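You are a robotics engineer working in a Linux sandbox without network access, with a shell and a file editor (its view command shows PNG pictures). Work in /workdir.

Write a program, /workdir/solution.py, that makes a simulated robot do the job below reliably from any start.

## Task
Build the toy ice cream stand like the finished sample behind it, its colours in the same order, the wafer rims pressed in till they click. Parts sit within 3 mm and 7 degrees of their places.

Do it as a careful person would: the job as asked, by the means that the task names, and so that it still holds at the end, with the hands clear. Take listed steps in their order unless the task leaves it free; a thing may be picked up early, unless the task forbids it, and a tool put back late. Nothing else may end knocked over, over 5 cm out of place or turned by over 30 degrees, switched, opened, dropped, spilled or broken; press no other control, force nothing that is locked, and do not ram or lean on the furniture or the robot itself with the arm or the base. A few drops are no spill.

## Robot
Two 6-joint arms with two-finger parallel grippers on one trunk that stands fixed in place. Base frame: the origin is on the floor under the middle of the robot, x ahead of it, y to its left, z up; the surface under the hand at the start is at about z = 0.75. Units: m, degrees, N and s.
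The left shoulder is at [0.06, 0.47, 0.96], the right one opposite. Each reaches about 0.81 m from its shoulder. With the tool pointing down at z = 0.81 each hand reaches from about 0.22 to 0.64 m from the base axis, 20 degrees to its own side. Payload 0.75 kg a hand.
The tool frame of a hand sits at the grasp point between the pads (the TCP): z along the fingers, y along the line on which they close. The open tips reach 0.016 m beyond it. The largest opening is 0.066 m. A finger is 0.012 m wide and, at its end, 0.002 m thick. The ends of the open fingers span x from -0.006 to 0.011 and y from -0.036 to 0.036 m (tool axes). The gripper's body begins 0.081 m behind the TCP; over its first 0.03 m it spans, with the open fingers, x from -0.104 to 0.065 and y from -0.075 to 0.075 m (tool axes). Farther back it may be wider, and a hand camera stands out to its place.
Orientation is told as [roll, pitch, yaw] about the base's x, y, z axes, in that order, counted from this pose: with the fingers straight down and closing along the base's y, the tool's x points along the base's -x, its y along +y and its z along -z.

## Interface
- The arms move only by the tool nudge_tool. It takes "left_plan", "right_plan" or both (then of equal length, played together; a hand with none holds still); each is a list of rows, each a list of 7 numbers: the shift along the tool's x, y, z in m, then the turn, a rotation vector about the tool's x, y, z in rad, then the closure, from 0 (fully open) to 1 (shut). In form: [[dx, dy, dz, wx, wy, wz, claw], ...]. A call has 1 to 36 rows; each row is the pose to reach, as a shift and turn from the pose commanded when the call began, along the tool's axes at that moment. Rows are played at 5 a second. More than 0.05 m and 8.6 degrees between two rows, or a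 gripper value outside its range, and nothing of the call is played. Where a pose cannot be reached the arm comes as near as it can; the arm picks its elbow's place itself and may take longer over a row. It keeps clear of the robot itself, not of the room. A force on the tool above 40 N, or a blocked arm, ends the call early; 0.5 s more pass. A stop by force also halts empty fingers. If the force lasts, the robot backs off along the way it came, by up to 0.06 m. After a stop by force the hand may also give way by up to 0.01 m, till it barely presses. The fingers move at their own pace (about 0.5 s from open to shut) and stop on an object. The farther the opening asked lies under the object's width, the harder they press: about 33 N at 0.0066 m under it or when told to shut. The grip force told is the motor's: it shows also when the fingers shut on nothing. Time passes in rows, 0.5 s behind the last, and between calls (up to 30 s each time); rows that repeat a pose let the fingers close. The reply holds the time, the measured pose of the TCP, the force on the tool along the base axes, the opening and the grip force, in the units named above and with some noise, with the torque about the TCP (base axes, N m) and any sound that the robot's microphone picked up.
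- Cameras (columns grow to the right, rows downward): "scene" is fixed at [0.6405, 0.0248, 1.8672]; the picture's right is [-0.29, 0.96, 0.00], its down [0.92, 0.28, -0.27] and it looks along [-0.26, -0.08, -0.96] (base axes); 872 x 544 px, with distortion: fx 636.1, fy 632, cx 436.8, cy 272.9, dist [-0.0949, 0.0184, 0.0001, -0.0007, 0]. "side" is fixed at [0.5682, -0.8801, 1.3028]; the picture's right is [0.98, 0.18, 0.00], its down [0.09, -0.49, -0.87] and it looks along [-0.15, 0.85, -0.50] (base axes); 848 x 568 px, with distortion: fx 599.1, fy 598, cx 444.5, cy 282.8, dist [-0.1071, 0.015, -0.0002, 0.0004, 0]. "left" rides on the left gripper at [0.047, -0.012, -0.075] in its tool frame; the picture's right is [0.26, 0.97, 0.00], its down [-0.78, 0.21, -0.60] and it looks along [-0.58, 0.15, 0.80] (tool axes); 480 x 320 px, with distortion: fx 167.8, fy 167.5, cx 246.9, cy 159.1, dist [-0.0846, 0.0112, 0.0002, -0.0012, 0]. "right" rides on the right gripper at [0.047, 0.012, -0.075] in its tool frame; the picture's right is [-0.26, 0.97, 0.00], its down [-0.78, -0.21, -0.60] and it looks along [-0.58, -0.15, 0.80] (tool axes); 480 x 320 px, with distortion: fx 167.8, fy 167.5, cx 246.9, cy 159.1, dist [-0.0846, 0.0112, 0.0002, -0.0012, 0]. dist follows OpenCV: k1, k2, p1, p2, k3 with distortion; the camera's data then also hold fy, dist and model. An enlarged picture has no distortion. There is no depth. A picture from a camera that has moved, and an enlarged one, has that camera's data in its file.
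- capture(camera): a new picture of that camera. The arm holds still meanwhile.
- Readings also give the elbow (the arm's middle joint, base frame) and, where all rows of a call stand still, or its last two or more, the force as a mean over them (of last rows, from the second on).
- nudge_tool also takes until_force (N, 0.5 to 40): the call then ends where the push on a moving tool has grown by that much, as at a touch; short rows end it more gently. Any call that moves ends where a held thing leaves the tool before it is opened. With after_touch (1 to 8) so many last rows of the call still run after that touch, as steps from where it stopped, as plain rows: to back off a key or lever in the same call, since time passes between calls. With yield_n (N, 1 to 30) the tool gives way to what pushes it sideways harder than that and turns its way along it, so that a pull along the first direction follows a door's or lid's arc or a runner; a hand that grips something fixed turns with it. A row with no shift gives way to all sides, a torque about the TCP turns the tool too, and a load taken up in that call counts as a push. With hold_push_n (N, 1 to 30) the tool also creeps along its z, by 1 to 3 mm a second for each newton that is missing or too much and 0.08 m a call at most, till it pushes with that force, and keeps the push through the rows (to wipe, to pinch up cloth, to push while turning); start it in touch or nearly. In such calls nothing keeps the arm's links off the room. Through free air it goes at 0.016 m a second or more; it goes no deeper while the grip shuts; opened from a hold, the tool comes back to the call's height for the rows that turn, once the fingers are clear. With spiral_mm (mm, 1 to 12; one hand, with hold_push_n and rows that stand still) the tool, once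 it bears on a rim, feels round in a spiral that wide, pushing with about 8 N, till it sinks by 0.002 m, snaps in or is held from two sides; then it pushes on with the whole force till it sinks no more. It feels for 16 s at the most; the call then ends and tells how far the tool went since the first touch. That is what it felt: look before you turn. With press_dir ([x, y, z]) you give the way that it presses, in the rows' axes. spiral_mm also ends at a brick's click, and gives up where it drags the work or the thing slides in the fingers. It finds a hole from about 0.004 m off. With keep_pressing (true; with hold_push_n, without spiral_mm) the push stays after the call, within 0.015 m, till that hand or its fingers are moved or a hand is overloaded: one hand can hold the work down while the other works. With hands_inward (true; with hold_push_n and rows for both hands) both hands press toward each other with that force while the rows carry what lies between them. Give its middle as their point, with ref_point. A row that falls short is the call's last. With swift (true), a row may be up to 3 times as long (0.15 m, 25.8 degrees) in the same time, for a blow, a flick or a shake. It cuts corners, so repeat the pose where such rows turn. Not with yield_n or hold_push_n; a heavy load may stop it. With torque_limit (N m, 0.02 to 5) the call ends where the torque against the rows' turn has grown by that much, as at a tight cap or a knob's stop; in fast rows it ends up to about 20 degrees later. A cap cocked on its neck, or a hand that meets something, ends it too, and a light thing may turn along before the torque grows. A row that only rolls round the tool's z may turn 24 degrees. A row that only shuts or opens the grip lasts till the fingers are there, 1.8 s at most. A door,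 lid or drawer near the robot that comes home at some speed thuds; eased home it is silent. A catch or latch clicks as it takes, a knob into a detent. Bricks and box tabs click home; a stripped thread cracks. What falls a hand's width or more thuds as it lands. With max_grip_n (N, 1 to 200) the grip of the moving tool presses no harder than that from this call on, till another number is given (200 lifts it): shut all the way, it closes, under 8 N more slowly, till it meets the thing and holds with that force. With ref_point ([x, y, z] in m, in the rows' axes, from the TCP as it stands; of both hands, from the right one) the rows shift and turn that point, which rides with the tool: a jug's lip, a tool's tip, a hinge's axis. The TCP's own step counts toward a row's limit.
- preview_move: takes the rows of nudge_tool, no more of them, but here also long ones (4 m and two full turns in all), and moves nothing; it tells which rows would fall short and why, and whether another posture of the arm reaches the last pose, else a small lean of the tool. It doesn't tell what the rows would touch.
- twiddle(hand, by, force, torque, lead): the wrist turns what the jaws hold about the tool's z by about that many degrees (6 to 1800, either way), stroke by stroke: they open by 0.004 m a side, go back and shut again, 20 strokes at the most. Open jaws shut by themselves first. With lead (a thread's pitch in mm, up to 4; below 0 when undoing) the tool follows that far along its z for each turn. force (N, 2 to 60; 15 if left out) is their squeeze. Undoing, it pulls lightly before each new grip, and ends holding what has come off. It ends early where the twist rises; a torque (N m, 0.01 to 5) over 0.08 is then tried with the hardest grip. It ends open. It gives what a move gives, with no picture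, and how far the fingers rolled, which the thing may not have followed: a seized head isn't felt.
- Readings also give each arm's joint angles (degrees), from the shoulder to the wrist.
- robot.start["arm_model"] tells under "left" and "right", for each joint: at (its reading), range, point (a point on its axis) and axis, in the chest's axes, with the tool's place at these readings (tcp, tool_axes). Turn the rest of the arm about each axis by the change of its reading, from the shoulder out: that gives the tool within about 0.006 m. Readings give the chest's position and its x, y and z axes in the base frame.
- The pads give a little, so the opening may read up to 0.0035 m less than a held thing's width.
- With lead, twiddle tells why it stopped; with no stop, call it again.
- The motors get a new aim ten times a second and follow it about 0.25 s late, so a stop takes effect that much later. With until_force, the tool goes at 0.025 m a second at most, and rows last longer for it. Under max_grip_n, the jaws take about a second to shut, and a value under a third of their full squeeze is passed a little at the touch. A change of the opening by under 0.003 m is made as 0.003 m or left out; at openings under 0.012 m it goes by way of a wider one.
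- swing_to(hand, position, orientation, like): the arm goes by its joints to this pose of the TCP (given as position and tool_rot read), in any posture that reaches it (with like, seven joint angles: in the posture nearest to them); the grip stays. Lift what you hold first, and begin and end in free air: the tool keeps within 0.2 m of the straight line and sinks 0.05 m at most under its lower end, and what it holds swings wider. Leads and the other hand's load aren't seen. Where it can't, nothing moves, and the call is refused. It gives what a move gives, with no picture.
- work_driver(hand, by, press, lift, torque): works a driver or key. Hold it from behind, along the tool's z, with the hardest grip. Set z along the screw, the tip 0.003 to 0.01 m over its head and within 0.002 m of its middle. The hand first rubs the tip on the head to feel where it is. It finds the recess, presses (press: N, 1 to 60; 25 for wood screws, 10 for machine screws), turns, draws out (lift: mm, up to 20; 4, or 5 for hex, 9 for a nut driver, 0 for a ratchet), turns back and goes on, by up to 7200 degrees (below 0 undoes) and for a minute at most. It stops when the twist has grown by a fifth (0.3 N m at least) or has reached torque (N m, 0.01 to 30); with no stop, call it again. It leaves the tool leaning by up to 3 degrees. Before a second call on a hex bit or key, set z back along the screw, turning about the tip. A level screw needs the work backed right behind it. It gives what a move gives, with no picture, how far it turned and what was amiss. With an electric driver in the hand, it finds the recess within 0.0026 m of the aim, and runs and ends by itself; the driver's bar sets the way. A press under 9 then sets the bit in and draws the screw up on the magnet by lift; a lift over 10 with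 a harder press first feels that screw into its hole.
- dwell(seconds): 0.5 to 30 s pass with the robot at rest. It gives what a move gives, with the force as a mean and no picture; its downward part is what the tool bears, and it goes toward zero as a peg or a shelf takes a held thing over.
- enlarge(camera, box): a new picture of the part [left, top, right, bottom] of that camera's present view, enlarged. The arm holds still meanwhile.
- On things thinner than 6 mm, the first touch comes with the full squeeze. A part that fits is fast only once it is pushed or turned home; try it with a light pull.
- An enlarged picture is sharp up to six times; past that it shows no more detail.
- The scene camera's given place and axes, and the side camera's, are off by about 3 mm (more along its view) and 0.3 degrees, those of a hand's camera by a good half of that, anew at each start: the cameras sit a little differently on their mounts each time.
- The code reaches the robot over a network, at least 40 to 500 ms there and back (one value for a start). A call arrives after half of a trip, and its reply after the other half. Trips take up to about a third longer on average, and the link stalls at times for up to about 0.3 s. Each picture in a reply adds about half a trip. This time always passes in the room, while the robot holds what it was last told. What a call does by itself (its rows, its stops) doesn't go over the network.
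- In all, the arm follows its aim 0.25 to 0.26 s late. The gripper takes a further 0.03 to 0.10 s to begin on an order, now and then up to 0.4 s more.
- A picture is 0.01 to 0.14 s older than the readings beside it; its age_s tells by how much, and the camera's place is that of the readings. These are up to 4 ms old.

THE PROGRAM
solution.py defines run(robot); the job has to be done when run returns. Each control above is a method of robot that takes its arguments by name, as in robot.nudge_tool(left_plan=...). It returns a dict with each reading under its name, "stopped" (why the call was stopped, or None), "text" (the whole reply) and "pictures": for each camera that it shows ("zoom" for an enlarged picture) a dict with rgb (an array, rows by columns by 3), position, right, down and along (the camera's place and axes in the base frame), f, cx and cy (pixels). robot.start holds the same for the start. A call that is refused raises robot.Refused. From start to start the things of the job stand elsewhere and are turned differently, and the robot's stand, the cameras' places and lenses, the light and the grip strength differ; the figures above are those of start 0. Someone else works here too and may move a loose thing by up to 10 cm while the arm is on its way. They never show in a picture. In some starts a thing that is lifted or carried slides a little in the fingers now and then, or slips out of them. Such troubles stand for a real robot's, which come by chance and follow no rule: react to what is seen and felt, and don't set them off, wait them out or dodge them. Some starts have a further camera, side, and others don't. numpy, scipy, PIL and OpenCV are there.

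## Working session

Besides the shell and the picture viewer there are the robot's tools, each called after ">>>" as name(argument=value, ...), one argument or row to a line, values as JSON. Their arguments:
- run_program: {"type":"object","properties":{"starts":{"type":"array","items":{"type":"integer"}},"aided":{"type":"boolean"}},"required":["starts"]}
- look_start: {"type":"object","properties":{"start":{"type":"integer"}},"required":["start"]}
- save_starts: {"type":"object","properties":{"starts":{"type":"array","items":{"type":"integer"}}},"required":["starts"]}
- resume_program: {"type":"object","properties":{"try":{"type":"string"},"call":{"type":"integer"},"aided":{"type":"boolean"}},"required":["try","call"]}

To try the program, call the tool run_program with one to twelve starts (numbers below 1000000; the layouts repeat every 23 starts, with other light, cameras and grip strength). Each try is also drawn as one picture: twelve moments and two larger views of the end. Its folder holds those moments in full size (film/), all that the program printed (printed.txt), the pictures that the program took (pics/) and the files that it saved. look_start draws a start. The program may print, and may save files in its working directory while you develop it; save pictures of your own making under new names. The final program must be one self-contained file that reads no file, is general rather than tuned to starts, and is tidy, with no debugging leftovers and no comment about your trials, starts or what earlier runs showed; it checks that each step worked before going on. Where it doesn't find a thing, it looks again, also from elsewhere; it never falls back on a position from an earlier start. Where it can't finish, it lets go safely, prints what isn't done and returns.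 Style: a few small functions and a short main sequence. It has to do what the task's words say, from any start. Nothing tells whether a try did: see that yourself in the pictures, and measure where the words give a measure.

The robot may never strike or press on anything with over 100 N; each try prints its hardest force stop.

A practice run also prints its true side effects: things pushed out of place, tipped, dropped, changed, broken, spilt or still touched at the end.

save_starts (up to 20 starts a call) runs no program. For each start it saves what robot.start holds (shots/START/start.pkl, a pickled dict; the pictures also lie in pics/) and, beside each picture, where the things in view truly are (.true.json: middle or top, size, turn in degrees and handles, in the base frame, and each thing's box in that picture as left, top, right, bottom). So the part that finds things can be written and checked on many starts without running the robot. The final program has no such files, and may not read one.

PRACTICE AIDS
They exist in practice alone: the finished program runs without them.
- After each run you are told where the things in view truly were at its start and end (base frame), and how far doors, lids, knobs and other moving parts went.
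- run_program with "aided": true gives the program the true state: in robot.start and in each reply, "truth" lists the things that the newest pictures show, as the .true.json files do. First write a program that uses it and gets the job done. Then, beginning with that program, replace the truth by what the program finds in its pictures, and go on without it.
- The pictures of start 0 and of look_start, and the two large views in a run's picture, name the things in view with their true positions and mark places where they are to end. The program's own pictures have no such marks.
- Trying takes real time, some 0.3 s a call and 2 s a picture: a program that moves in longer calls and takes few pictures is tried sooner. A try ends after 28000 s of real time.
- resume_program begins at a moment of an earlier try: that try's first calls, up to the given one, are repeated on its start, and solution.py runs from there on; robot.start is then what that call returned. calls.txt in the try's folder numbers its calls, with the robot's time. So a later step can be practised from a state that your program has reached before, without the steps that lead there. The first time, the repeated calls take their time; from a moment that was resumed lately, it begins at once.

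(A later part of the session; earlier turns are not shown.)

>>> run_program(
  starts=[96,97,98,99,68],
  aided=true,
)

```text
start 96: the program ran to its end; ended at 1052 s after 633 calls; force stops 0; side effects: none; picture: runs/058_start96/film.png
truly, at the start (base frame, m): stand base middle [0.547, 0.036, 0.758], turned -84.0 degrees; cone deck middle [0.398, 0.088, 0.755], turned -80.0 degrees; stand pillar middle [0.712, -0.131, 0.79], turned 88.0 degrees; stand pillar middle [0.425, -0.268, 0.79], turned -69.0 degrees; wafer cone middle [0.248, 0.331, 0.762], turned 57.0 degrees; ice cream scoop middle [0.346, -0.088, 0.776], turned -90.0 degrees; wafer cone middle [0.635, 0.358, 0.762], turned -169.0 degrees; ice cream scoop middle [0.422, -0.362, 0.776], turned 92.0 degrees; wafer cone middle [0.485, 0.05, 0.763], turned 154.0 degrees; ice cream scoop middle [0.36, -0.166, 0.776], turned -44.0 degrees; wafer rim middle [0.402, 0.376, 0.758], turned -114.0 degrees; wafer rim middle [0.311, 0.352, 0.758], turned -56.0 degrees; wafer rim middle [0.405, 0.267, 0.758], turned -70.0 degrees; wooden cone stand middle [0.537, 0.35, 0.783], turned -90.0 degrees; peg board middle [0.537, -0.25, 0.759], turned -90.0 degrees
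truly, at the end (base frame, m): stand base middle [0.545, 0.034, 0.758], turned -84.0 degrees; cone deck middle [0.546, 0.034, 0.823], turned -84.0 degrees; stand pillar middle [0.557, -0.073, 0.794], turned 156.0 degrees; stand pillar middle [0.534, 0.141, 0.794], turned 156.0 degrees; wafer cone middle [0.546, 0.034, 0.811], turned -84.0 degrees; ice cream scoop middle [0.538, 0.101, 0.866], turned -79.0 degrees; wafer cone middle [0.553, -0.034, 0.811], turned -24.0 degrees; ice cream scoop middle [0.546, 0.033, 0.867], turned 164.0 degrees; wafer cone middle [0.538, 0.101, 0.811], turned 156.0 degrees; ice cream scoop middle [0.553, -0.034, 0.867], turned -106.0 degrees; wafer rim middle [0.538, 0.101, 0.846], turned 156.0 degrees; wafer rim middle [0.546, 0.034, 0.846], turned 96.0 degrees; wafer rim middle [0.553, -0.034, 0.846], turned -145.0 degrees; crocodile tail middle [0.324, -0.6, 0.77], turned -94.0 degrees; crocodile back middle [0.427, -0.59, 0.768], turned -88.0 degrees; wheel axle middle [0.307, -0.79, 0.772], turned -86.0 degrees
The stand is built.
END calls 633 clock 1050.7 cpu 146

start 97: the program ran to its end; ended at 1154 s after 673 calls; force stops 0; side effects: none; picture: runs/058_start97/film.png
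truly, at the start (base frame, m): stand base middle [0.528, 0.044, 0.758], turned -90.0 degrees; cone deck middle [0.354, 0.036, 0.755], turned 65.0 degrees; stand pillar middle [0.659, -0.02, 0.79], turned -114.0 degrees; stand pillar middle [0.451, -0.388, 0.79], turned -87.0 degrees; wafer cone middle [0.375, 0.276, 0.762], turned 152.0 degrees; ice cream scoop middle [0.377, -0.247, 0.774], turned -61.0 degrees; wafer cone middle [0.541, 0.199, 0.79], turned 20.0 degrees; ice cream scoop middle [0.325, -0.326, 0.776], turned -161.0 degrees; wafer cone middle [0.423, 0.128, 0.772], turned -81.0 degrees; ice cream scoop middle [0.635, -0.297, 0.776], turned 154.0 degrees; wafer rim middle [0.283, 0.355, 0.758], turned 146.0 degrees; wafer rim middle [0.395, 0.37, 0.758], turned -79.0 degrees; wafer rim middle [0.44, 0.246, 0.758], turned -83.0 degrees; peg board middle [0.528, -0.255, 0.759], turned -94.0 degrees; wooden cone stand middle [0.537, 0.351, 0.783], turned -90.0 degrees
truly, at the end (base frame, m): stand base middle [0.527, 0.044, 0.758], turned -90.0 degrees; cone deck middle [0.527, 0.043, 0.823], turned 90.0 degrees; stand pillar middle [0.527, -0.064, 0.794], turned -150.0 degrees; stand pillar middle [0.527, 0.152, 0.794], turned 150.0 degrees; wafer cone middle [0.528, -0.025, 0.811], turned 30.0 degrees; ice cream scoop middle [0.528, 0.111, 0.867], turned -123.0 degrees; wafer cone middle [0.527, 0.111, 0.811], turned -90.0 degrees; ice cream scoop middle [0.528, 0.043, 0.867], turned 120.0 degrees; wafer cone middle [0.527, 0.043, 0.811], turned -30.0 degrees; ice cream scoop middle [0.528, -0.024, 0.867], turned 103.0 degrees; wafer rim middle [0.527, 0.043, 0.846], turned -30.0 degrees; wafer rim middle [0.528, -0.025, 0.846], turned -150.0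 degrees; wafer rim middle [0.527, 0.111, 0.846], turned 31.0 degrees; crocodile tail middle [0.324, -0.6, 0.77], turned -94.0 degrees; crocodile back middle [0.427, -0.59, 0.768], turned -88.0 degrees; wheel axle middle [0.307, -0.79, 0.772], turned -86.0 degrees
Trying again: the rim is not where it was
The stand is built.
END calls 673 clock 1153.1 cpu 143

start 98: the program ran to its end; ended at 1121 s after 657 calls; force stops 0; side effects: none; picture: runs/058_start98/film.png
truly, at the start (base frame, m): stand base middle [0.507, 0.05, 0.758], turned -90.0 degrees; cone deck middle [0.304, 0.064, 0.755], turned -79.0 degrees; stand pillar middle [0.356, -0.11, 0.79], turned 100.0 degrees; stand pillar middle [0.289, -0.109, 0.79], turned 167.0 degrees; wafer cone middle [0.423, 0.188, 0.762], turned -65.0 degrees; ice cream scoop middle [0.448, -0.339, 0.776], turned 96.0 degrees; wafer cone middle [0.629, 0.134, 0.762], turned 75.0 degrees; ice cream scoop middle [0.671, -0.165, 0.776], turned 54.0 degrees; wafer cone middle [0.432, 0.07, 0.762], turned -171.0 degrees; ice cream scoop middle [0.425, -0.153, 0.776], turned 109.0 degrees; wafer rim middle [0.329, 0.389, 0.758], turned -104.0 degrees; wafer rim middle [0.332, 0.286, 0.758], turned -88.0 degrees; wafer rim middle [0.427, 0.265, 0.758], turned -70.0 degrees; wooden cone stand middle [0.537, 0.35, 0.783], turned -90.0 degrees; peg board middle [0.537, -0.25, 0.759], turned -90.0 degrees
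truly, at the end (base frame, m): stand base middle [0.508, 0.051, 0.758], turned -89.0 degrees; cone deck middle [0.508, 0.051, 0.823], turned -89.0 degrees; stand pillar middle [0.509, -0.057, 0.794], turned -29.0 degrees; stand pillar middle [0.506, 0.159, 0.794], turned 151.0 degrees; wafer cone middle [0.508, 0.051, 0.811], turned -29.0 degrees; ice cream scoop middle [0.508, 0.119, 0.867], turned 166.0 degrees; wafer cone middle [0.509, -0.017, 0.811], turned 31.0 degrees; ice cream scoop middle [0.508, 0.051, 0.867], turned 40.0 degrees; wafer cone middle [0.507, 0.119, 0.811], turned -89.0 degrees; ice cream scoop middle [0.509, -0.017, 0.867], turned -6.0 degrees; wafer rim middle [0.509, -0.017, 0.846], turned -29.0 degrees; wafer rim middle [0.508, 0.051, 0.846], turned 91.0 degrees; wafer rim middle [0.507, 0.119, 0.846], turned -28.0 degrees; crocodile tail middle [0.324, -0.6, 0.77], turned -94.0 degrees; crocodile back middle [0.427, -0.59, 0.768], turned -88.0 degrees; wheel axle middle [0.307, -0.79, 0.772], turned -86.0 degrees
Trying again: the left arm was stopped: stopped in row 12 (left hand): the held thing left the tool; the commanded pose is now the measured one
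Trying again: the scoop is not where it was
The stand is built.
END calls 657 clock 1120.2 cpu 137

start 99: the program ran to its end; ended at 1650 s after 869 calls; force stops 0; side effects: none; picture: runs/058_start99/film.png
truly, at the start (base frame, m): stand base middle [0.457, 0.1, 0.758], turned -90.0 degrees; cone deck middle [0.303, 0.129, 0.755], turned -87.0 degrees; stand pillar middle [0.559, 0.224, 0.79], turned 106.0 degrees; stand pillar middle [0.55, -0.045, 0.79], turned 178.0 degrees; wafer cone middle [0.428, 0.174, 0.778], turned 11.0 degrees; ice cream scoop middle [0.355, -0.234, 0.776], turned 108.0 degrees; wafer cone middle [0.199, 0.181, 0.785], turned -46.0 degrees; ice cream scoop middle [0.335, -0.34, 0.776], turned -66.0 degrees; wafer cone middle [0.594, 0.045, 0.762], turned -145.0 degrees; ice cream scoop middle [0.38, -0.085, 0.776], turned -138.0 degrees; wafer rim middle [0.387, 0.496, 0.758], turned -57.0 degrees; wafer rim middle [0.335, 0.4, 0.758], turned -89.0 degrees; wafer rim middle [0.389, 0.29, 0.758], turned -90.0 degrees; crocodile head middle [0.473, -0.55, 0.768], turned -85.0 degrees; crocodile back middle [0.377, -0.54, 0.768], turned -88.0 degrees; wooden cone stand middle [0.487, 0.4, 0.783], turned -90.0 degrees
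truly, at the end (base frame, m): stand base middle [0.457, 0.098, 0.758], turned -90.0 degrees; cone deck middle [0.457, 0.097, 0.823], turned -90.0 degrees; stand pillar middle [0.457, 0.206, 0.794], turned 30.0 degrees; stand pillar middle [0.456, -0.01, 0.794], turned -150.0 degrees; wafer cone middle [0.458, 0.165, 0.811], turned 150.0 degrees; ice cream scoop middle [0.458, 0.166, 0.867], turned -8.0 degrees; wafer cone middle [0.457, 0.097, 0.811], turned -30.0 degrees; ice cream scoop middle [0.457, 0.097, 0.867], turned -87.0 degrees; wafer cone middle [0.457, 0.029, 0.811], turned 150.0 degrees; ice cream scoop middle [0.457, 0.029, 0.867], turned 168.0 degrees; wafer rim middle [0.457, 0.097, 0.846], turned -91.0 degrees; wafer rim middle [0.458, 0.166, 0.846], turned 150.0 degrees; wafer rim middle [0.457, 0.029, 0.846], turned 90.0 degrees; crocodile tail middle [0.274, -0.55, 0.77], turned -94.0 degrees; crocodile back middle [0.377, -0.54, 0.768], turned -88.0 degrees; wheel axle middle [0.257, -0.74, 0.772], turned -86.0 degrees
Trying again: the rim is not where it was
The stand is built.
END calls 869 clock 1647.3 cpu 199

start 68: the program ran to its end; ended at 1092 s after 599 calls; force stops 0; side effects: none; picture: runs/058_start68/film.png
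truly, at the start (base frame, m): stand base middle [0.442, 0.029, 0.758], turned -92.0 degrees; cone deck middle [0.312, 0.042, 0.755], turned 101.0 degrees; stand pillar middle [0.396, -0.204, 0.79], turned 72.0 degrees; stand pillar middle [0.529, -0.035, 0.79], turned -16.0 degrees; wafer cone middle [0.32, 0.437, 0.762], turned 52.0 degrees; ice cream scoop middle [0.288, -0.141, 0.776], turned 8.0 degrees; wafer cone middle [0.452, 0.186, 0.762], turned -118.0 degrees; ice cream scoop middle [0.576, 0.13, 0.776], turned -113.0 degrees; wafer cone middle [0.43, 0.498, 0.762], turned -132.0 degrees; ice cream scoop middle [0.292, -0.29, 0.776], turned 88.0 degrees; wafer rim middle [0.445, 0.445, 0.758], turned -100.0 degrees; wafer rim middle [0.335, 0.325, 0.758], turned -113.0 degrees; wafer rim middle [0.415, 0.307, 0.758], turned -81.0 degrees; wooden cone stand middle [0.537, 0.35, 0.783], turned -90.0 degrees; approved sample middle [0.752, 0.05, 0.846], turned -90.0 degrees; peg board middle [0.537, -0.25, 0.759], turned -90.0 degrees
truly, at the end (base frame, m): stand base middle [0.441, 0.029, 0.758], turned -92.0 degrees; cone deck middle [0.442, 0.029, 0.823], turned -92.0 degrees; stand pillar middle [0.438, -0.079, 0.794], turned 28.0 degrees; stand pillar middle [0.446, 0.137, 0.794], turned -32.0 degrees; wafer cone middle [0.442, 0.029, 0.811], turned -152.0 degrees; ice cream scoop middle [0.445, 0.097, 0.867], turned 132.0 degrees; wafer cone middle [0.44, -0.039, 0.811], turned 88.0 degrees; ice cream scoop middle [0.443, 0.029, 0.867], turned -127.0 degrees; wafer cone middle [0.445, 0.097, 0.811], turned -92.0 degrees; ice cream scoop middle [0.44, -0.039, 0.867], turned -71.0 degrees; wafer rim middle [0.442, 0.029, 0.846], turned -152.0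 degrees; wafer rim middle [0.44, -0.039, 0.846], turned 28.0 degrees; wafer rim middle [0.445, 0.097, 0.846], turned -152.0 degrees; crocodile tail middle [0.324, -0.6, 0.77], turned -94.0 degrees; crocodile back middle [0.427, -0.59, 0.768], turned -88.0 degrees; wheel axle middle [0.307, -0.79, 0.772], turned -86.0 degrees
Trying again: the cone does not sit in its place
The stand is built.
END calls 599 clock 1090.6 cpu 130
```

```bash
cd /workdir; grep -n -B14 -A8 "does not sit in its place" runs/058_start68/log.txt | cut -c1-190; echo ------; grep -n -B6 -A22 "held thing left" runs/058_start98/log.txt | cut -c1-190; echo -----; grep -h "PICK\|PUT\|Trying" runs/058_start99/log.txt | cut -c1-130
```

```text
106-   #285 shut (15,) 52.4
107-   #287 in_hand gap 52.4/54.0 [0.4 0.9 1.1][-0.8  1.1 -0.6] share 1.00  ERR[0.1 0.5 0. ] 1.5 -
108-#287 PUT base [448.   97.9 775.7]
109-   #292 in_hand gap 52.4/54.0 [ 0.   0.1 -0.5][ 0.8 -0.1  0.1] share 0.81  ERR[0.2 0.1 1.3] -0.7 -2.6
110-   #292 refit deck [-0.1  0.3 -0. ][ 0.   0.  -0.4] share 0.97   ERR[-0.7 -0.5 -0.1] 0.0 -0.4
111-   #292 lower q [-25.9  46.2  66.3 -57.5  87.2 114.5] tool 61
112-      #293 at [-0.4  0.5 17.7][ 0.2  0.5 -0.1] F [-1.3  1.   1.3]
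113-      #294 at [ 1.3 -0.3  2.5][-0.3 -0.1  0.2] F [-7.4  4.3  7.2]
114-   #295 in_hand gap 52.2/54.0 [ 0.  -1.   0.3][0.1 0.2 0.5] share 0.78  ERR[-0.6  0.2  1. ] -0.5 -3.5
115-   #295 refit deck [-1.7 -0.2 -0. ][-0.  -0.   0.1] share 0.61   ERR[-2.4  0.2 -0.1] 0.0 -0.3
116-   sits_at True [ 2.  -0.   2.4][-0.5 -0.3 -0.2]
117-   #301 refit cone [-0.2  0.9 -1.2][0.3 0.5 0.5] share 0.87   ERR[-0.5 -0.1  0.9] 0.3 0.1
118-   #301 refit deck [-5.7  0.3  0. ][0.  0.  0.4] share 0.67 FAR  ERR[-8.1 -0.5 -0.1] 0.0 0.1 !!
119-   sits_at False [3.8 7.3 1.2][-0.   0.3 60. ]
120:Trying again: the cone does not sit in its place
121-   FIND_STAND [ 8.   0.3 -0. ][ 0.  -0.  -0.1] ERR[-0.1 -1.2 -0.1] 0.0 0.0
122-   #305 survey new: [] missing []
123-      TRUE base [0.441, 0.029, 0.758] -92.0 de(1,0,73;0,0) pi(108,-0,44;0,0) pi(-107,0,44;0,0) co(1,0,61;0,0) co(-67,1,61;0,0)
124-#305 t=578 cpu=74 PICK cone brown [457.4 189.7 761.6] tilt 72 left usual [  0  69  30   0  10 -40] w 54.0 tool 32 q [-29.1  28.2 118.7 -69.9  15.8 -81.8]
125-   #309 refit cone [ 0.4 -0.2  2.1][-0.1 -0.1  0.1] share 0.78   ERR[ 0.6 -0.4  1.8] -0.3 -
126-   #311 refit cone [-0.5 -0.8 -2.3][-0.3  0.6  0.2] share 0.98 FAR  ERR[ 0.1 -1.2 -0.4] -0.3 -
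127-      propped cone 3 edges 0.67 ERR[ 0.1 -1.2 -0.4] -0.3 - cpu 0.6
128-   #314 shut (7,) 53.4
------
76-   #172 refit deck [0.1 0.  0.1][ 0. -0. -0.] share 1.00   ERR[ 0.5 -0.4  0.2] 0.0 -0.1
77-      settle [ 0.4 -0.3  1.7][ 0.1 -0.1  0. ] [-0.2  0.7 -2.2][ 0.2 -0.  -0. ] [-0.8  1.6 -1.3][0.5 0.2 0.1] [-0.6  1.5 -1.1][0.5 0.2 0.1] [-0.6  1.5 -1. ][0.5 0.1 0.1] [-0.4  1.2 -1. ][0
78-   #179 shut (7,) 55.8
79-   #180 shut (200,) 55.4
80-   #182 in_hand gap 55.4/55.8 [ 0.5  0.9 -0. ][-0.  -0.   0.2] share 1.00  ERR[ 0.4 -0.3  0.3] -0.3 -0.0
81-#182 PUT base [509.   51.7 817.9]
82:      #184 {} stopped in row 12 (left hand): the held thing left the tool; the commanded pose is now the measured one stopped in row 12 (left hand): the held thing left the tool; the comm
83:Trying again: the left arm was stopped: stopped in row 12 (left hand): the held thing left the tool; the commanded pose is now the measured one
84-      above deck False 0.00
85-      propped deck 17 edges 0.53 ERR[ 0.3 -0.1 -8.9] -4.0 0.6 !! -> 0.93 ERR[ 0.1 -0.5 -0.1] 0.4 0.4 cpu 1.4
86-   #229 survey new: [('deck', [369.0, 41.0, 764.0], 4)] missing []
87-      TRUE base [0.507, 0.051, 0.758] -89.0 pi(108,0,44;0,0) pi(-108,1,44;1,0)
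88-#229 t=412 cpu=72 PICK deck teal [369.3  40.9 763.8] tilt 4 left usual [  0.    5.    0.    0.    0.5 -20. ] w 55.8 tool 24 q [-61.9  39.   92.   32.5  32.7 -50. ]
89-   #233 refit deck [0.3 0.3 0.4][ 0.8 -0.3  0.2] share 1.00   ERR[ 0.3 -0.2  0.3] 0.7 0.5
90-   #235 refit deck [ 0.   0.1 -0.2][-0.5  0.3 -0.2] share 1.00   ERR[ 0.4 -0.1  0.1] 0.3 0.4
91-      settle [0.8 0.2 2.6][0. 0. 0.] [ 1.  -0.  -1.3][-0.2  0.1  0.4] [ 1.   1.5 -1.9][0.3 0.1 0.2] [ 0.2  0.2 -2.1][-0.2  0.2  0.1] [ 0.2  0.5 -2.2][ 0.1  0.2 -0.2] [ 0.   1.  -2.2][ 0.3
92-   #242 shut (7,) 55.8
93-   #243 shut (200,) 55.4
94-   #245 in_hand gap 55.4/55.8 [1. 1. 0.][ 0.6 -0.1 -0. ] share 1.00  ERR[ 0.3  0.3 -0.2] -0.2 -0.4
95-#245 PUT base [509.   51.7 817.9]
96-   #250 in_hand gap 55.4/55.8 [ 0.1 -0.1  0.1][-0.2  0.   0.1] share 0.98  ERR[ 0.1 -0.5 -0.3] 0.4 -0.3
97-   #252 in_hand gap 55.4/55.8 [0.  0.1 0. ][ 0. -0. -0.] share 1.00  ERR[ 0.5 -0.3  0. ] 0.4 0.2
98-   #254 in_hand gap 55.4/55.8 [ 1.9 -0.   5.2][ 0.   0.3 -0. ] share 1.00  ERR[ 0.2 -0.6  0.4] -0.5 -0.3
99-   #254 refit base [ 0.   0.1 -0. ][ 0.   0.  -0.1] share 1.00   ERR[-0.4  0.5  0. ] 0.0 -0.4
100-   #255 lower q [-40.1  49.5  49.5 -10.3  68.2  57.4] tool 20
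101-      #256 at [ 2.5 -0.3 17.7][-0.  -0.2  0.3] F [-5.1  4.3 -0.9]
102-      #257 at [ 1.6 -1.5 17.7][-0.4 -0.1  0.2] F [ 6.5 -5.  -2.4]
103-      #258 at [-0.4  0.  14.7][-0.1  0.3  0.2] F [ 8.3 -6.8 -1.7]
104-      #259 at [ 1.  -0.2  0.1][-0.3 -0.2  0.1] F [ 1.6 -0.3  1.9]
105-   #260 in_hand gap 55.4/55.8 [-0. -0.  0.][-0.   0.1  0. ] share 1.00  ERR[ 0.5 -0.   0.2] -0.6 -0.3
-----
#106 t=239 cpu=58 PICK cone brown [430.2 184.8 777.3] tilt 72 left usual [ 0 69 30  0 10 70] w 54.0 tool 2 q [-36.1  31.3  98.   -
#118 PUT None [621.3 479.3 750.8]
#174 t=381 cpu=65 PICK pillar red [551.6 -34.  790. ] tilt 0 right usual [ 0 48  0  0  9 20] w 23.8 tool 20 q [ 39.6  59.6  43.7  
#186 PUT base [459.    2.5 753.8]
#245 t=520 cpu=71 PICK pillar red [561.5 234.3 790. ] tilt 0 left usual [ 0 48  0  0  9  0] w 23.8 tool 0 q [-25.8  50.4  58.7  -1
#261 PUT base [459.2 217.4 753.8]
#318 t=660 cpu=76 PICK deck teal [305.  139.5 755. ] tilt 0 left usual [0.  5.  0.  0.  3.5 0. ] w 55.8 tool 0 q [ -54.5   31.1  1
#332 PUT base [458.9 109.3 817.7]
#353 t=708 cpu=93 PICK cone brown [201.7 191.8 785.8] tilt 180 left IMPROV [   0.    28.4   13.7    0.6   10.  -147.6] w 27.2 tool
#366 PUT None [290.   93.9 796.9]
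#421 t=855 cpu=105 PICK cone brown [596.1  55.8 760.9] tilt 72 left usual [   0   45   30    0    7 -110] w 41.6 tool 38 q [-35.4 
#434 PUT None [290.  293.3 750.8]
#452 t=910 cpu=111 PICK cone brown [282.9  61.2 761.7] tilt 72 right usual [  0  69  30   0  10 -40] w 54.0 tool 32 q [ 59.4  38.2
#464 PUT base [457.8 109.2 775.7]
#480 t=961 cpu=116 PICK cone brown [289.3 260.6 762. ] tilt 72 left usual [  0  69  30   0  10 -40] w 54.0 tool 32 q [-58.6  35.3 
#492 PUT base [457.6  41.7 775.7]
#508 t=1008 cpu=119 PICK cone brown [609.3 509.8 762.2] tilt 72 left usual [  0  69  30   0  10 -40] w 54.0 tool 32 q [ 18.8  49.1
#522 PUT base [460.1 177.2 775.7]
#541 t=1061 cpu=131 PICK rim tan [390.6 300.9 758.5] tilt 0 left usual [ 0.  12.7  0.   0.   8.   0. ] w 50.9 tool 0 q [-28.6  25.
Trying again: the rim is not where it was
#593 t=1177 cpu=140 PICK rim tan [337.4 411.1 758.5] tilt 0 left usual [ 0.  12.7  0.   0.   8.   0. ] w 50.9 tool 0 q [ -13.5   1
#607 PUT base [458.9 177.6 836.7]
#646 t=1276 cpu=150 PICK rim tan [389.5 506.8 758.5] tilt 0 left usual [ 0.  12.7  0.   0.   8.   0. ] w 50.9 tool 0 q [  5.1  20.
#659 PUT base [457.9 108.4 837. ]
#693 t=1352 cpu=157 PICK rim tan [323.5 296.4 758.5] tilt 0 left usual [ 0.  12.7  0.   0.   8.  10. ] w 50.9 tool 10 q [-40.8  22
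#705 PUT base [459.6  41.  837.2]
#742 t=1434 cpu=168 PICK scoop pink [ 357.2 -222.8  775.8] tilt 0 right usual [ 0 26  0  0  7  0] w 48.0 tool 0 q [ 39.3  24.3 114
#755 PUT None [289.5  60.3 750. ]
#775 t=1490 cpu=176 PICK scoop green [ 337.2 -329.4  775.8] tilt 0 right usual [  0  26   0   0   7 -40] w 48.0 tool 40 q [   4.8 
#788 PUT base [460.1 109.  840. ]
#808 t=1546 cpu=185 PICK scoop purple [382.9 -74.6 775.8] tilt 0 left usual [  0  26   0   0   7 -20] w 48.5 tool 20 q [-62.8  59.
#823 PUT base [459.4  40.8 840.4]
#842 t=1600 cpu=192 PICK scoop pink [293.6  59.  776.9] tilt 1 left usual [ 0 26  0  0  7  0] w 48.0 tool 1 q [-61.2  37.8  87.   
#854 PUT base [458.3 176.  840.4]
```

```bash
cd /workdir && cat dev/x11.py; cat dev/hooks.py | head -220
```

```text
def experiment(robot):
    DROP.update(pillar=1,deck=1,cone=1,rim=1,scoop=1,p=.7,rng=np.random.default_rng(int(abs(robot.start['left_position'][2])*1e4+abs(robot.start['pictures']['scene']['position'][0])*1e5)))
    _run(robot)


# ======== development hooks
import pickle,time,traceback,sys,io,glob
np.set_printoptions(precision=1,suppress=True,linewidth=200)
KINDS={'stand base':'base','cone deck':'deck','stand pillar':'pillar','wafer cone':'cone','wafer rim':'rim','ice cream scoop':'scoop'}
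class Spy:
    def __init__(s,r): s.what=''; s.hand=None; s.r=r; s.start=r.start; s.Refused=r.Refused; s.n=0; s.truth=[]; s.verbose=False; s.clock=0
    def __getattr__(s,name):
        if name in('k','dz'): raise AttributeError(name)
        def f(**k):
            s.n+=1; s.last=out=getattr(s.r,name)(**k); s.truth=out.get('truth') or s.truth; s.clock=out.get('clock',s.clock)
            if name in('nudge_tool','dwell'):
                t=[l for l in out['text'].split('\n') if l.strip() and 'allow a turn' not in l and not l.startswith(('left_','right_','clock','chest'))]
                extra={a:b for a,b in k.items() if not a.endswith('_plan')}
                txt=' | '.join(t)
                if out['stopped'] or (txt and not txt.startswith('stops so far')) or s.verbose: print(f'      #{s.n}',extra,out['stopped'],txt[:400])
            return out
        return f
def _draw(view,things,name):
    im=(255*(np.clip(view.rgb[...,::-1],0,255)/255)**.8).astype(np.uint8); k=2 if view.size[0]<600 else 1
    im=cv2.resize(im,None,fx=k,fy=k,interpolation=cv2.INTER_CUBIC)
    for t in things:
        l=Outline(t,view,[o for o in things if o is not t])
        for p,r in zip((l.pixels+.5)*k-.5,l.border): cv2.circle(im,tuple(int(x) for x in np.round(p*16)),12,(0,255,255) if r else (255,255,0),-1,cv2.LINE_AA,4)
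    cv2.putText(im,name,(5,22),0,.8,(0,0,255),2)
    cv2.imwrite(f'd{SPY.n:04d}_{name}.jpg',im)
class _P(pickle.Pickler):
    def persistent_id(s,o):
        if o is SPY: return ('spy',)
        if isinstance(o,type) and globals().get(o.__name__) is o: return ('cls',o.__name__)
        if isinstance(o,Shape): return ('shape',[k for k in SHAPES if SHAPES[k] is o][0])
class _U(pickle.Unpickler):
    def persistent_load(s,p): return SPY if p[0]=='spy' else globals()[p[1]] if p[0]=='cls' else SHAPES[p[1]]
View.__getstate__=lambda s:{**s.__dict__,'memory':{},'rgb':s.rgb.astype(np.uint8)}
def _vs(s,d): s.__dict__.update(d); s.rgb=s.rgb.astype(np.float32)
View.__setstate__=_vs
def save_state(tag,*a):
    with open(f'{tag}{SPY.n:04d}.pkl','wb') as f: _P(f).dump((SPY.world,*a))
def load_state(path):
    out=_U(open(path,'rb')).load(); SPY.world=out[0]; SPY.n=int(path[-8:-4]); return out
@(lambda g:setattr(World,'__init__',(lambda f:lambda s,r:(f(s,r),setattr(SPY,'world',s))[0])(World.__init__)))
def _(): pass
def _d(A,B,p=None):
    x=untwist(B@inv(A),A[:3,3] if p is None else p); return f'{x[:3]*1000}{x[3:]/DEG}'
def _wrap(name,owner=None):
    def deco(g):
        f=getattr(owner,name) if owner else globals()[name]
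        h=lambda *a,**k: g(f,*a,**k)
        if owner: setattr(owner,name,h)
        else: globals()[name]=h
    return deco
ALLK={**KINDS,'wooden cone stand':'rack','peg board':'board'}
def _frame(world):
    A,B=[],[]
    for t in world.loose+[world.base]:
        c=[x['centre'] for x in SPY.truth if ALLK.get(x['name'])==t.kind and norm(t.middle-x['centre'])<.012]
        if c and t.kind!='cone': A.append(t.middle); B.append(c[0])
    if len(A)>=6 or not hasattr(SPY,'k'):
        A,B=np.array(A),np.array(B); SPY.k=np.polyfit(B[:,:2]@[1,1j],A[:,:2]@[1,1j],1); SPY.dz=np.median(A[:,2]-B[:,2])
def _true(thing):
    c=[x for x in SPY.truth if ALLK.get(x['name'])==thing.kind]
    if not c or not hasattr(SPY,'k'): return None
    x=min(c,key=lambda x:norm(thing.middle-x['centre'])); z=np.polyval(SPY.k,x['centre'][0]+1j*x['centre'][1])
    return np.array([z.real,z.imag,x['centre'][2]+SPY.dz]),x.get('tilt',0),x['yaw']+np.angle(SPY.k[0])/DEG
def _err(thing,true=None):
    true=true or _true(thing)
    if not true: return ''
    e=(thing.middle-true[0])*1000; n=LIKE_SIDES.get(thing.kind,2); yaw=(np.arctan2(thing.T[1,0],thing.T[0,0])/DEG-true[2]+180/n)%(360/n)-180/n
    dt=tilt_of(thing.T)/DEG-true[1]
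    return f'ERR{e} {dt:.1f} '+('%.1f'%yaw if true[1]<15 and thing.kind!='scoop' else '-')+(' !!' if norm(e)>2.5 or abs(dt)>3.5 else '')
@_wrap('tracked')
def _(f,things,views,near,far,others,axes=np.eye(3)):
    out=f(things,views,near,far,others,axes); SPY.tracked=out
    with open(f'case{SPY.n:04d}_{things[0].kind}.pkl','wb') as g: _P(g).dump((things,views,near,far,others,axes,_true(out[0][0]),getattr(SPY,'what','')))
    _draw(views[0],out[0]+(list(others) if SPY.what=='refit' else []),SPY.what+'_'+things[0].kind)
    return out
@_wrap('refit')
def _(f,world,body,views,how_far,*a):
    T=body[0].T; SPY.what='refit'; ok=f(world,body,views,how_far,*a)
    print(f'   #{SPY.n} refit',body[0].kind,_d(T,body[0].T),'share %.2f'%SPY.tracked[1],'FAR'*SPY.tracked[2],'' if ok else 'BAD',_err(body[0]))
    return ok
@_wrap('in_hand')
def _(f,world,arm):
    T=arm.load.T; SPY.what='hand'
    try: return f(world,arm)
    finally:
        if arm.holding: print(f'   #{SPY.n} in_hand gap %.1f/%.1f'%(arm.gap*1000,arm.hold.width*1000),_d(T,arm.load.T,np.array([0,0,.008])),'share %.2f'%SPY.tracked[1],'FAR'*SPY.tracked[2],_err(arm.carried))
@_wrap('begin',World)
def _(f,world):
    SPY.hand=[]; f(world); _frame(world)
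    print('begin errors:',*[t.kind+_err(t) for t in world.loose+[world.base] if '!!' in _err(t)])
    v=world.view; W,H=v.size; tiles=[]
    if TILES:
        px=v.project(np.array([(x,y,z) for x in np.arange(.18,.8,.02) for y in np.arange(-.5,.62,.02) for z in (.75,.8)]+[(.72,y,.94) for y in (-.15,0,.15)]))
        px=px[v.shows(px)]; w=int(.43*v.scale(np.array([.45,0,.75]))); h=int(w*H/W); lo,hi=px.min(0),px.max(0)
        for x in np.linspace(max(0,lo[0]-4),min(W,hi[0]+4)-w,int(np.ceil((hi[0]-lo[0])/(w-12)))).astype(int):
            for y in np.linspace(max(0,lo[1]-4),min(H,hi[1]+4)-h,int(np.ceil((hi[1]-lo[1])/(h-12)))).astype(int):
                if ((px>(x,y))&(px<(x+w,y+h))).all(1).sum()>4: tiles.append(SPY.enlarge(camera='scene',box=[int(x),int(y),int(x+w),int(y+h)])['pictures']['zoom'])
        r=SPY.capture(camera='scene')
        pickle.dump(dict(start=SPY.start,tiles=tiles,hand=SPY.hand,scene=r['pictures']['scene'],truth=r.get('truth')),open('data.pkl','wb'))
    SPY.hand=None
TILES=False
@_wrap('look',Arm)
def _(f,arm,things):
    v=f(arm,things)
    if getattr(SPY,'hand',None) is not None: SPY.hand.append((arm.name,arm.q,arm.gap,SPY.last['pictures'][arm.name]))
    return v
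@_wrap('pick')
def _(f,world,thing,arm,grip,T):
    G=grip.G; lean=np.arctan2(-G[:2,2]@(rz(np.pi/2)@G[:3,1])[:2],-G[2,2])/DEG
    save_state('pick',thing,arm,grip,T)
    print(f'#{SPY.n} t={SPY.clock:.0f} cpu={time.process_time():.0f} PICK',thing.kind,thing.colour,thing.middle*1000,'tilt %.0f'%(tilt_of(thing.T)/DEG),arm.name,'usual' if grip.usual else 'IMPROV',np.array(grip.figures),'w %.1f tool %.0f'%(grip.width*1000,np.arccos(-T[2,2])/DEG),'q',arm.joints(T)/DEG)
    return f(world,thing,arm,grip,T)
@_wrap('put')
def _(f,world,arm,place):
    save_state('put',arm,place)
    print(f'#{SPY.n} PUT',place.support and place.support.kind,place.T[:3,3]*1000)
    return f(world,arm,place)
def _low(f,arm,*a):
    SPY.T=a[0]; print(f'   #{SPY.n} lower q',arm.q/DEG,'tool %.0f'%(np.arccos(-arm.T[2,2])/DEG))
    SPY.log=True
    try: return f(arm,*a)
    finally: SPY.log=None
@_wrap('lay_down')
def _(f,world,arm,place):
    f(world,arm,place); print(f'#{SPY.n} laid',arm.q/DEG,'tool %.0f'%(np.arccos(-arm.T[2,2])/DEG),arm.gap,arm.reply['stopped'])
for _n in('lower','step_in'): _wrap(_n)(_low)
@_wrap('press_home')
def _(f,world,slot):
    save_state('press',slot); print(f'#{SPY.n} PRESS',slot); SPY.log='press'; SPY.T=world.place('rim',slot).T
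    try: return f(world,slot)
    finally: SPY.log=None
@_wrap('sits_at',Thing)
def _(f,thing,T,*a):
    r=f(thing,T,*a)
    if apart(T,thing.T)[0]<.04: print('   sits_at',r,_d(T,thing.T,thing.middle))
    return r
@_wrap('play',Arm)
def _(f,arm,aims):
    try: return f(arm,aims)
    finally:
        if SPY.log=='press': print(f'      #{SPY.n} tip',(apply(arm.T,np.array([PAD_X,0,TIP]))-SPY.T[:3,3])*1000,'tool %.0f'%(np.arccos(-arm.T[2,2])/DEG),'F',np.array(arm.reply[arm.name+'_contact_force']))
        elif SPY.log: print(f'      #{SPY.n} at',_d(SPY.T,arm.carried.T),'F',np.array(arm.reply[arm.name+'_contact_force']))
@_wrap('survey',World)
def _(f,world,*a,**k):
    if not any(t.load for t in world.arms): save_state('survey')
    before=world.things(); f(world,*a,**k); _draw(world.view,world.things(),'survey')
    print(f'   #{SPY.n} survey new:',[(t.kind,(t.middle*1000).round().tolist(),round(tilt_of(t.T)/DEG)) for t in world.things() if t not in before],'missing',world.missing())
    b=[t for t in SPY.truth if t['name']=='stand base']
    if b:
        _frame(world); B=pose(rz(b[0]['yaw']*DEG),[*b[0]['centre'][:2],TABLE]); out=[]
        for t in SPY.truth:
            p=apply(inv(B),np.array(t['centre']))*1000
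            if t['name'] in KINDS and abs(p[0])<130 and abs(p[1])<40 and t is not b[0]: out.append('%s(%.0f,%.0f,%.0f;%d,%d)'%(KINDS[t['name']][:2],*p,(t['yaw']-b[0]['yaw']+30)%60-30,t.get('tilt',0)))
        print('      TRUE base',b[0]['centre'],b[0]['yaw'],*out)
@_wrap('colour_shows',World)
def _(f,world,thing,view):
    r=f(world,thing,view)
    if r<.7: print('      shows',thing.kind,'%.2f'%r)
    return r
@_wrap('seen_from_above',World)
def _(f,world,guess,view,others):
    r=f(world,guess,view,others); print('      above',guess.kind,bool(r),'%.2f'%fitted([guess],[view],spread(3,1,2,3),others,(12,8,5,3,2,1.5))[1]); return r
@_wrap('find_stand',World)
def _(f,world):
    T=world.base.T; f(world); print('   FIND_STAND',_d(T,world.base.T),_err(world.base))
@_wrap('swung')
def _(f,arm,view,others):
    r=f(arm,view,others); print('      swung edges %.2f vs %.2f'%(edges_found(r,[view],others),edges_found(SPY.tracked[0][0],[view],others)),_err(r)); return r
@_wrap('read_label')
def _(f,world):
    save_state('label'); a=dict(world.flavours); f(world); print('FLAVOURS',world.flavours,'A reversed' if a!=world.flavours else '')
@_wrap('grip',Arm)
def _(f,arm,gap,*a):
    f(arm,gap,*a)
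    if gap==0: print(f'   #{SPY.n} shut {a} %.1f'%(arm.gap*1000))
@_wrap('settle',Arm)
def _(f,arm,T,within,tries=3):
    seen=[]; mv=arm.move
    arm.move=lambda *a,**k:(seen.append(_d(T,arm.T)),mv(*a,**k))[1]
    try: return f(arm,T,within,tries)
    except Failed:
        print('      HELD',*seen,_d(T,arm.T),'q',arm.q/DEG,'want',arm.joints(T)/DEG,'F',np.array(arm.reply[arm.name+'_contact_force'])); seen=[]; raise
    finally:
        del arm.move
        if len(seen)>1: print('      settle',*seen,_d(T,arm.T))
@_wrap('shove')
def _(f,world,arm,ends):
    print(f'#{SPY.n} SHOVE',arm.name,*apply(ends,np.array([[PAD_X,0,TIP]]))*1000,'q',arm.joints(ends[0])/DEG); SPY.log='press'; SPY.T=np.eye(4)
    try: return f(world,arm,ends)
    finally: SPY.log=None
@_wrap('propped')
def _(f,thing,views,others):
    t=time.process_time(); r=f(thing,views,others); e=edges_found(thing,views[:7],others)
    if r is not thing or e<.7: print('      propped',thing.kind,len(views),'edges %.2f'%e,_err(thing),*(['-> %.2f'%edges_found(r,views[:7],others),_err(r)] if r is not thing else []),'cpu %.1f'%(time.process_time()-t))
    return r
DROP={}
@_wrap('travel',World)
def _(f,world,arm,goal):
    if arm.load and DROP.get(arm.load.kind,0)>0 and norm(arm.tool_at(goal)[:2,3]-world.base.middle[:2])<.15 and DROP['rng'].random()<DROP['p']:
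        DROP[arm.load.kind]-=1; path=np.vstack(clear_way(arm,goal,world.room())); k=int(np.ceil(len(path)*DROP['rng'].uniform(.45,1)))
        arm.follow(path[:max(k-2,1)]); arm.claw=0.
        if k>2: arm.follow(path[k-2:k])
        print(f'#{SPY.n} DROP',arm.load.kind,arm.carried.middle*1000); arm.grip(OPENING); arm.grip(0)
        raise Failed('test drop of the '+arm.load.kind)
    return f(world,arm,goal)
_run=run
def run(robot):
    global SPY
    SPY=Spy(robot); SPY.log=None; t0=time.process_time(); real,buf=sys.stdout,io.StringIO(); sys.stdout=buf
    try: globals().get('experiment',_run)(SPY)
    except Exception: print(traceback.format_exc()[-900:])
    finally: sys.stdout=real; open('log.txt','w').write(buf.getvalue())
    print(*[l[:150] for l in buf.getvalue().split('\n') if l.startswith(('Trying','Not done','The stand','Cut short','A ','  File','Trace')) or 'Error' in l][-8:],sep='\n')
    print('END calls',SPY.n,'clock',SPY.clock,'cpu %.0f'%(time.process_time()-t0))
```

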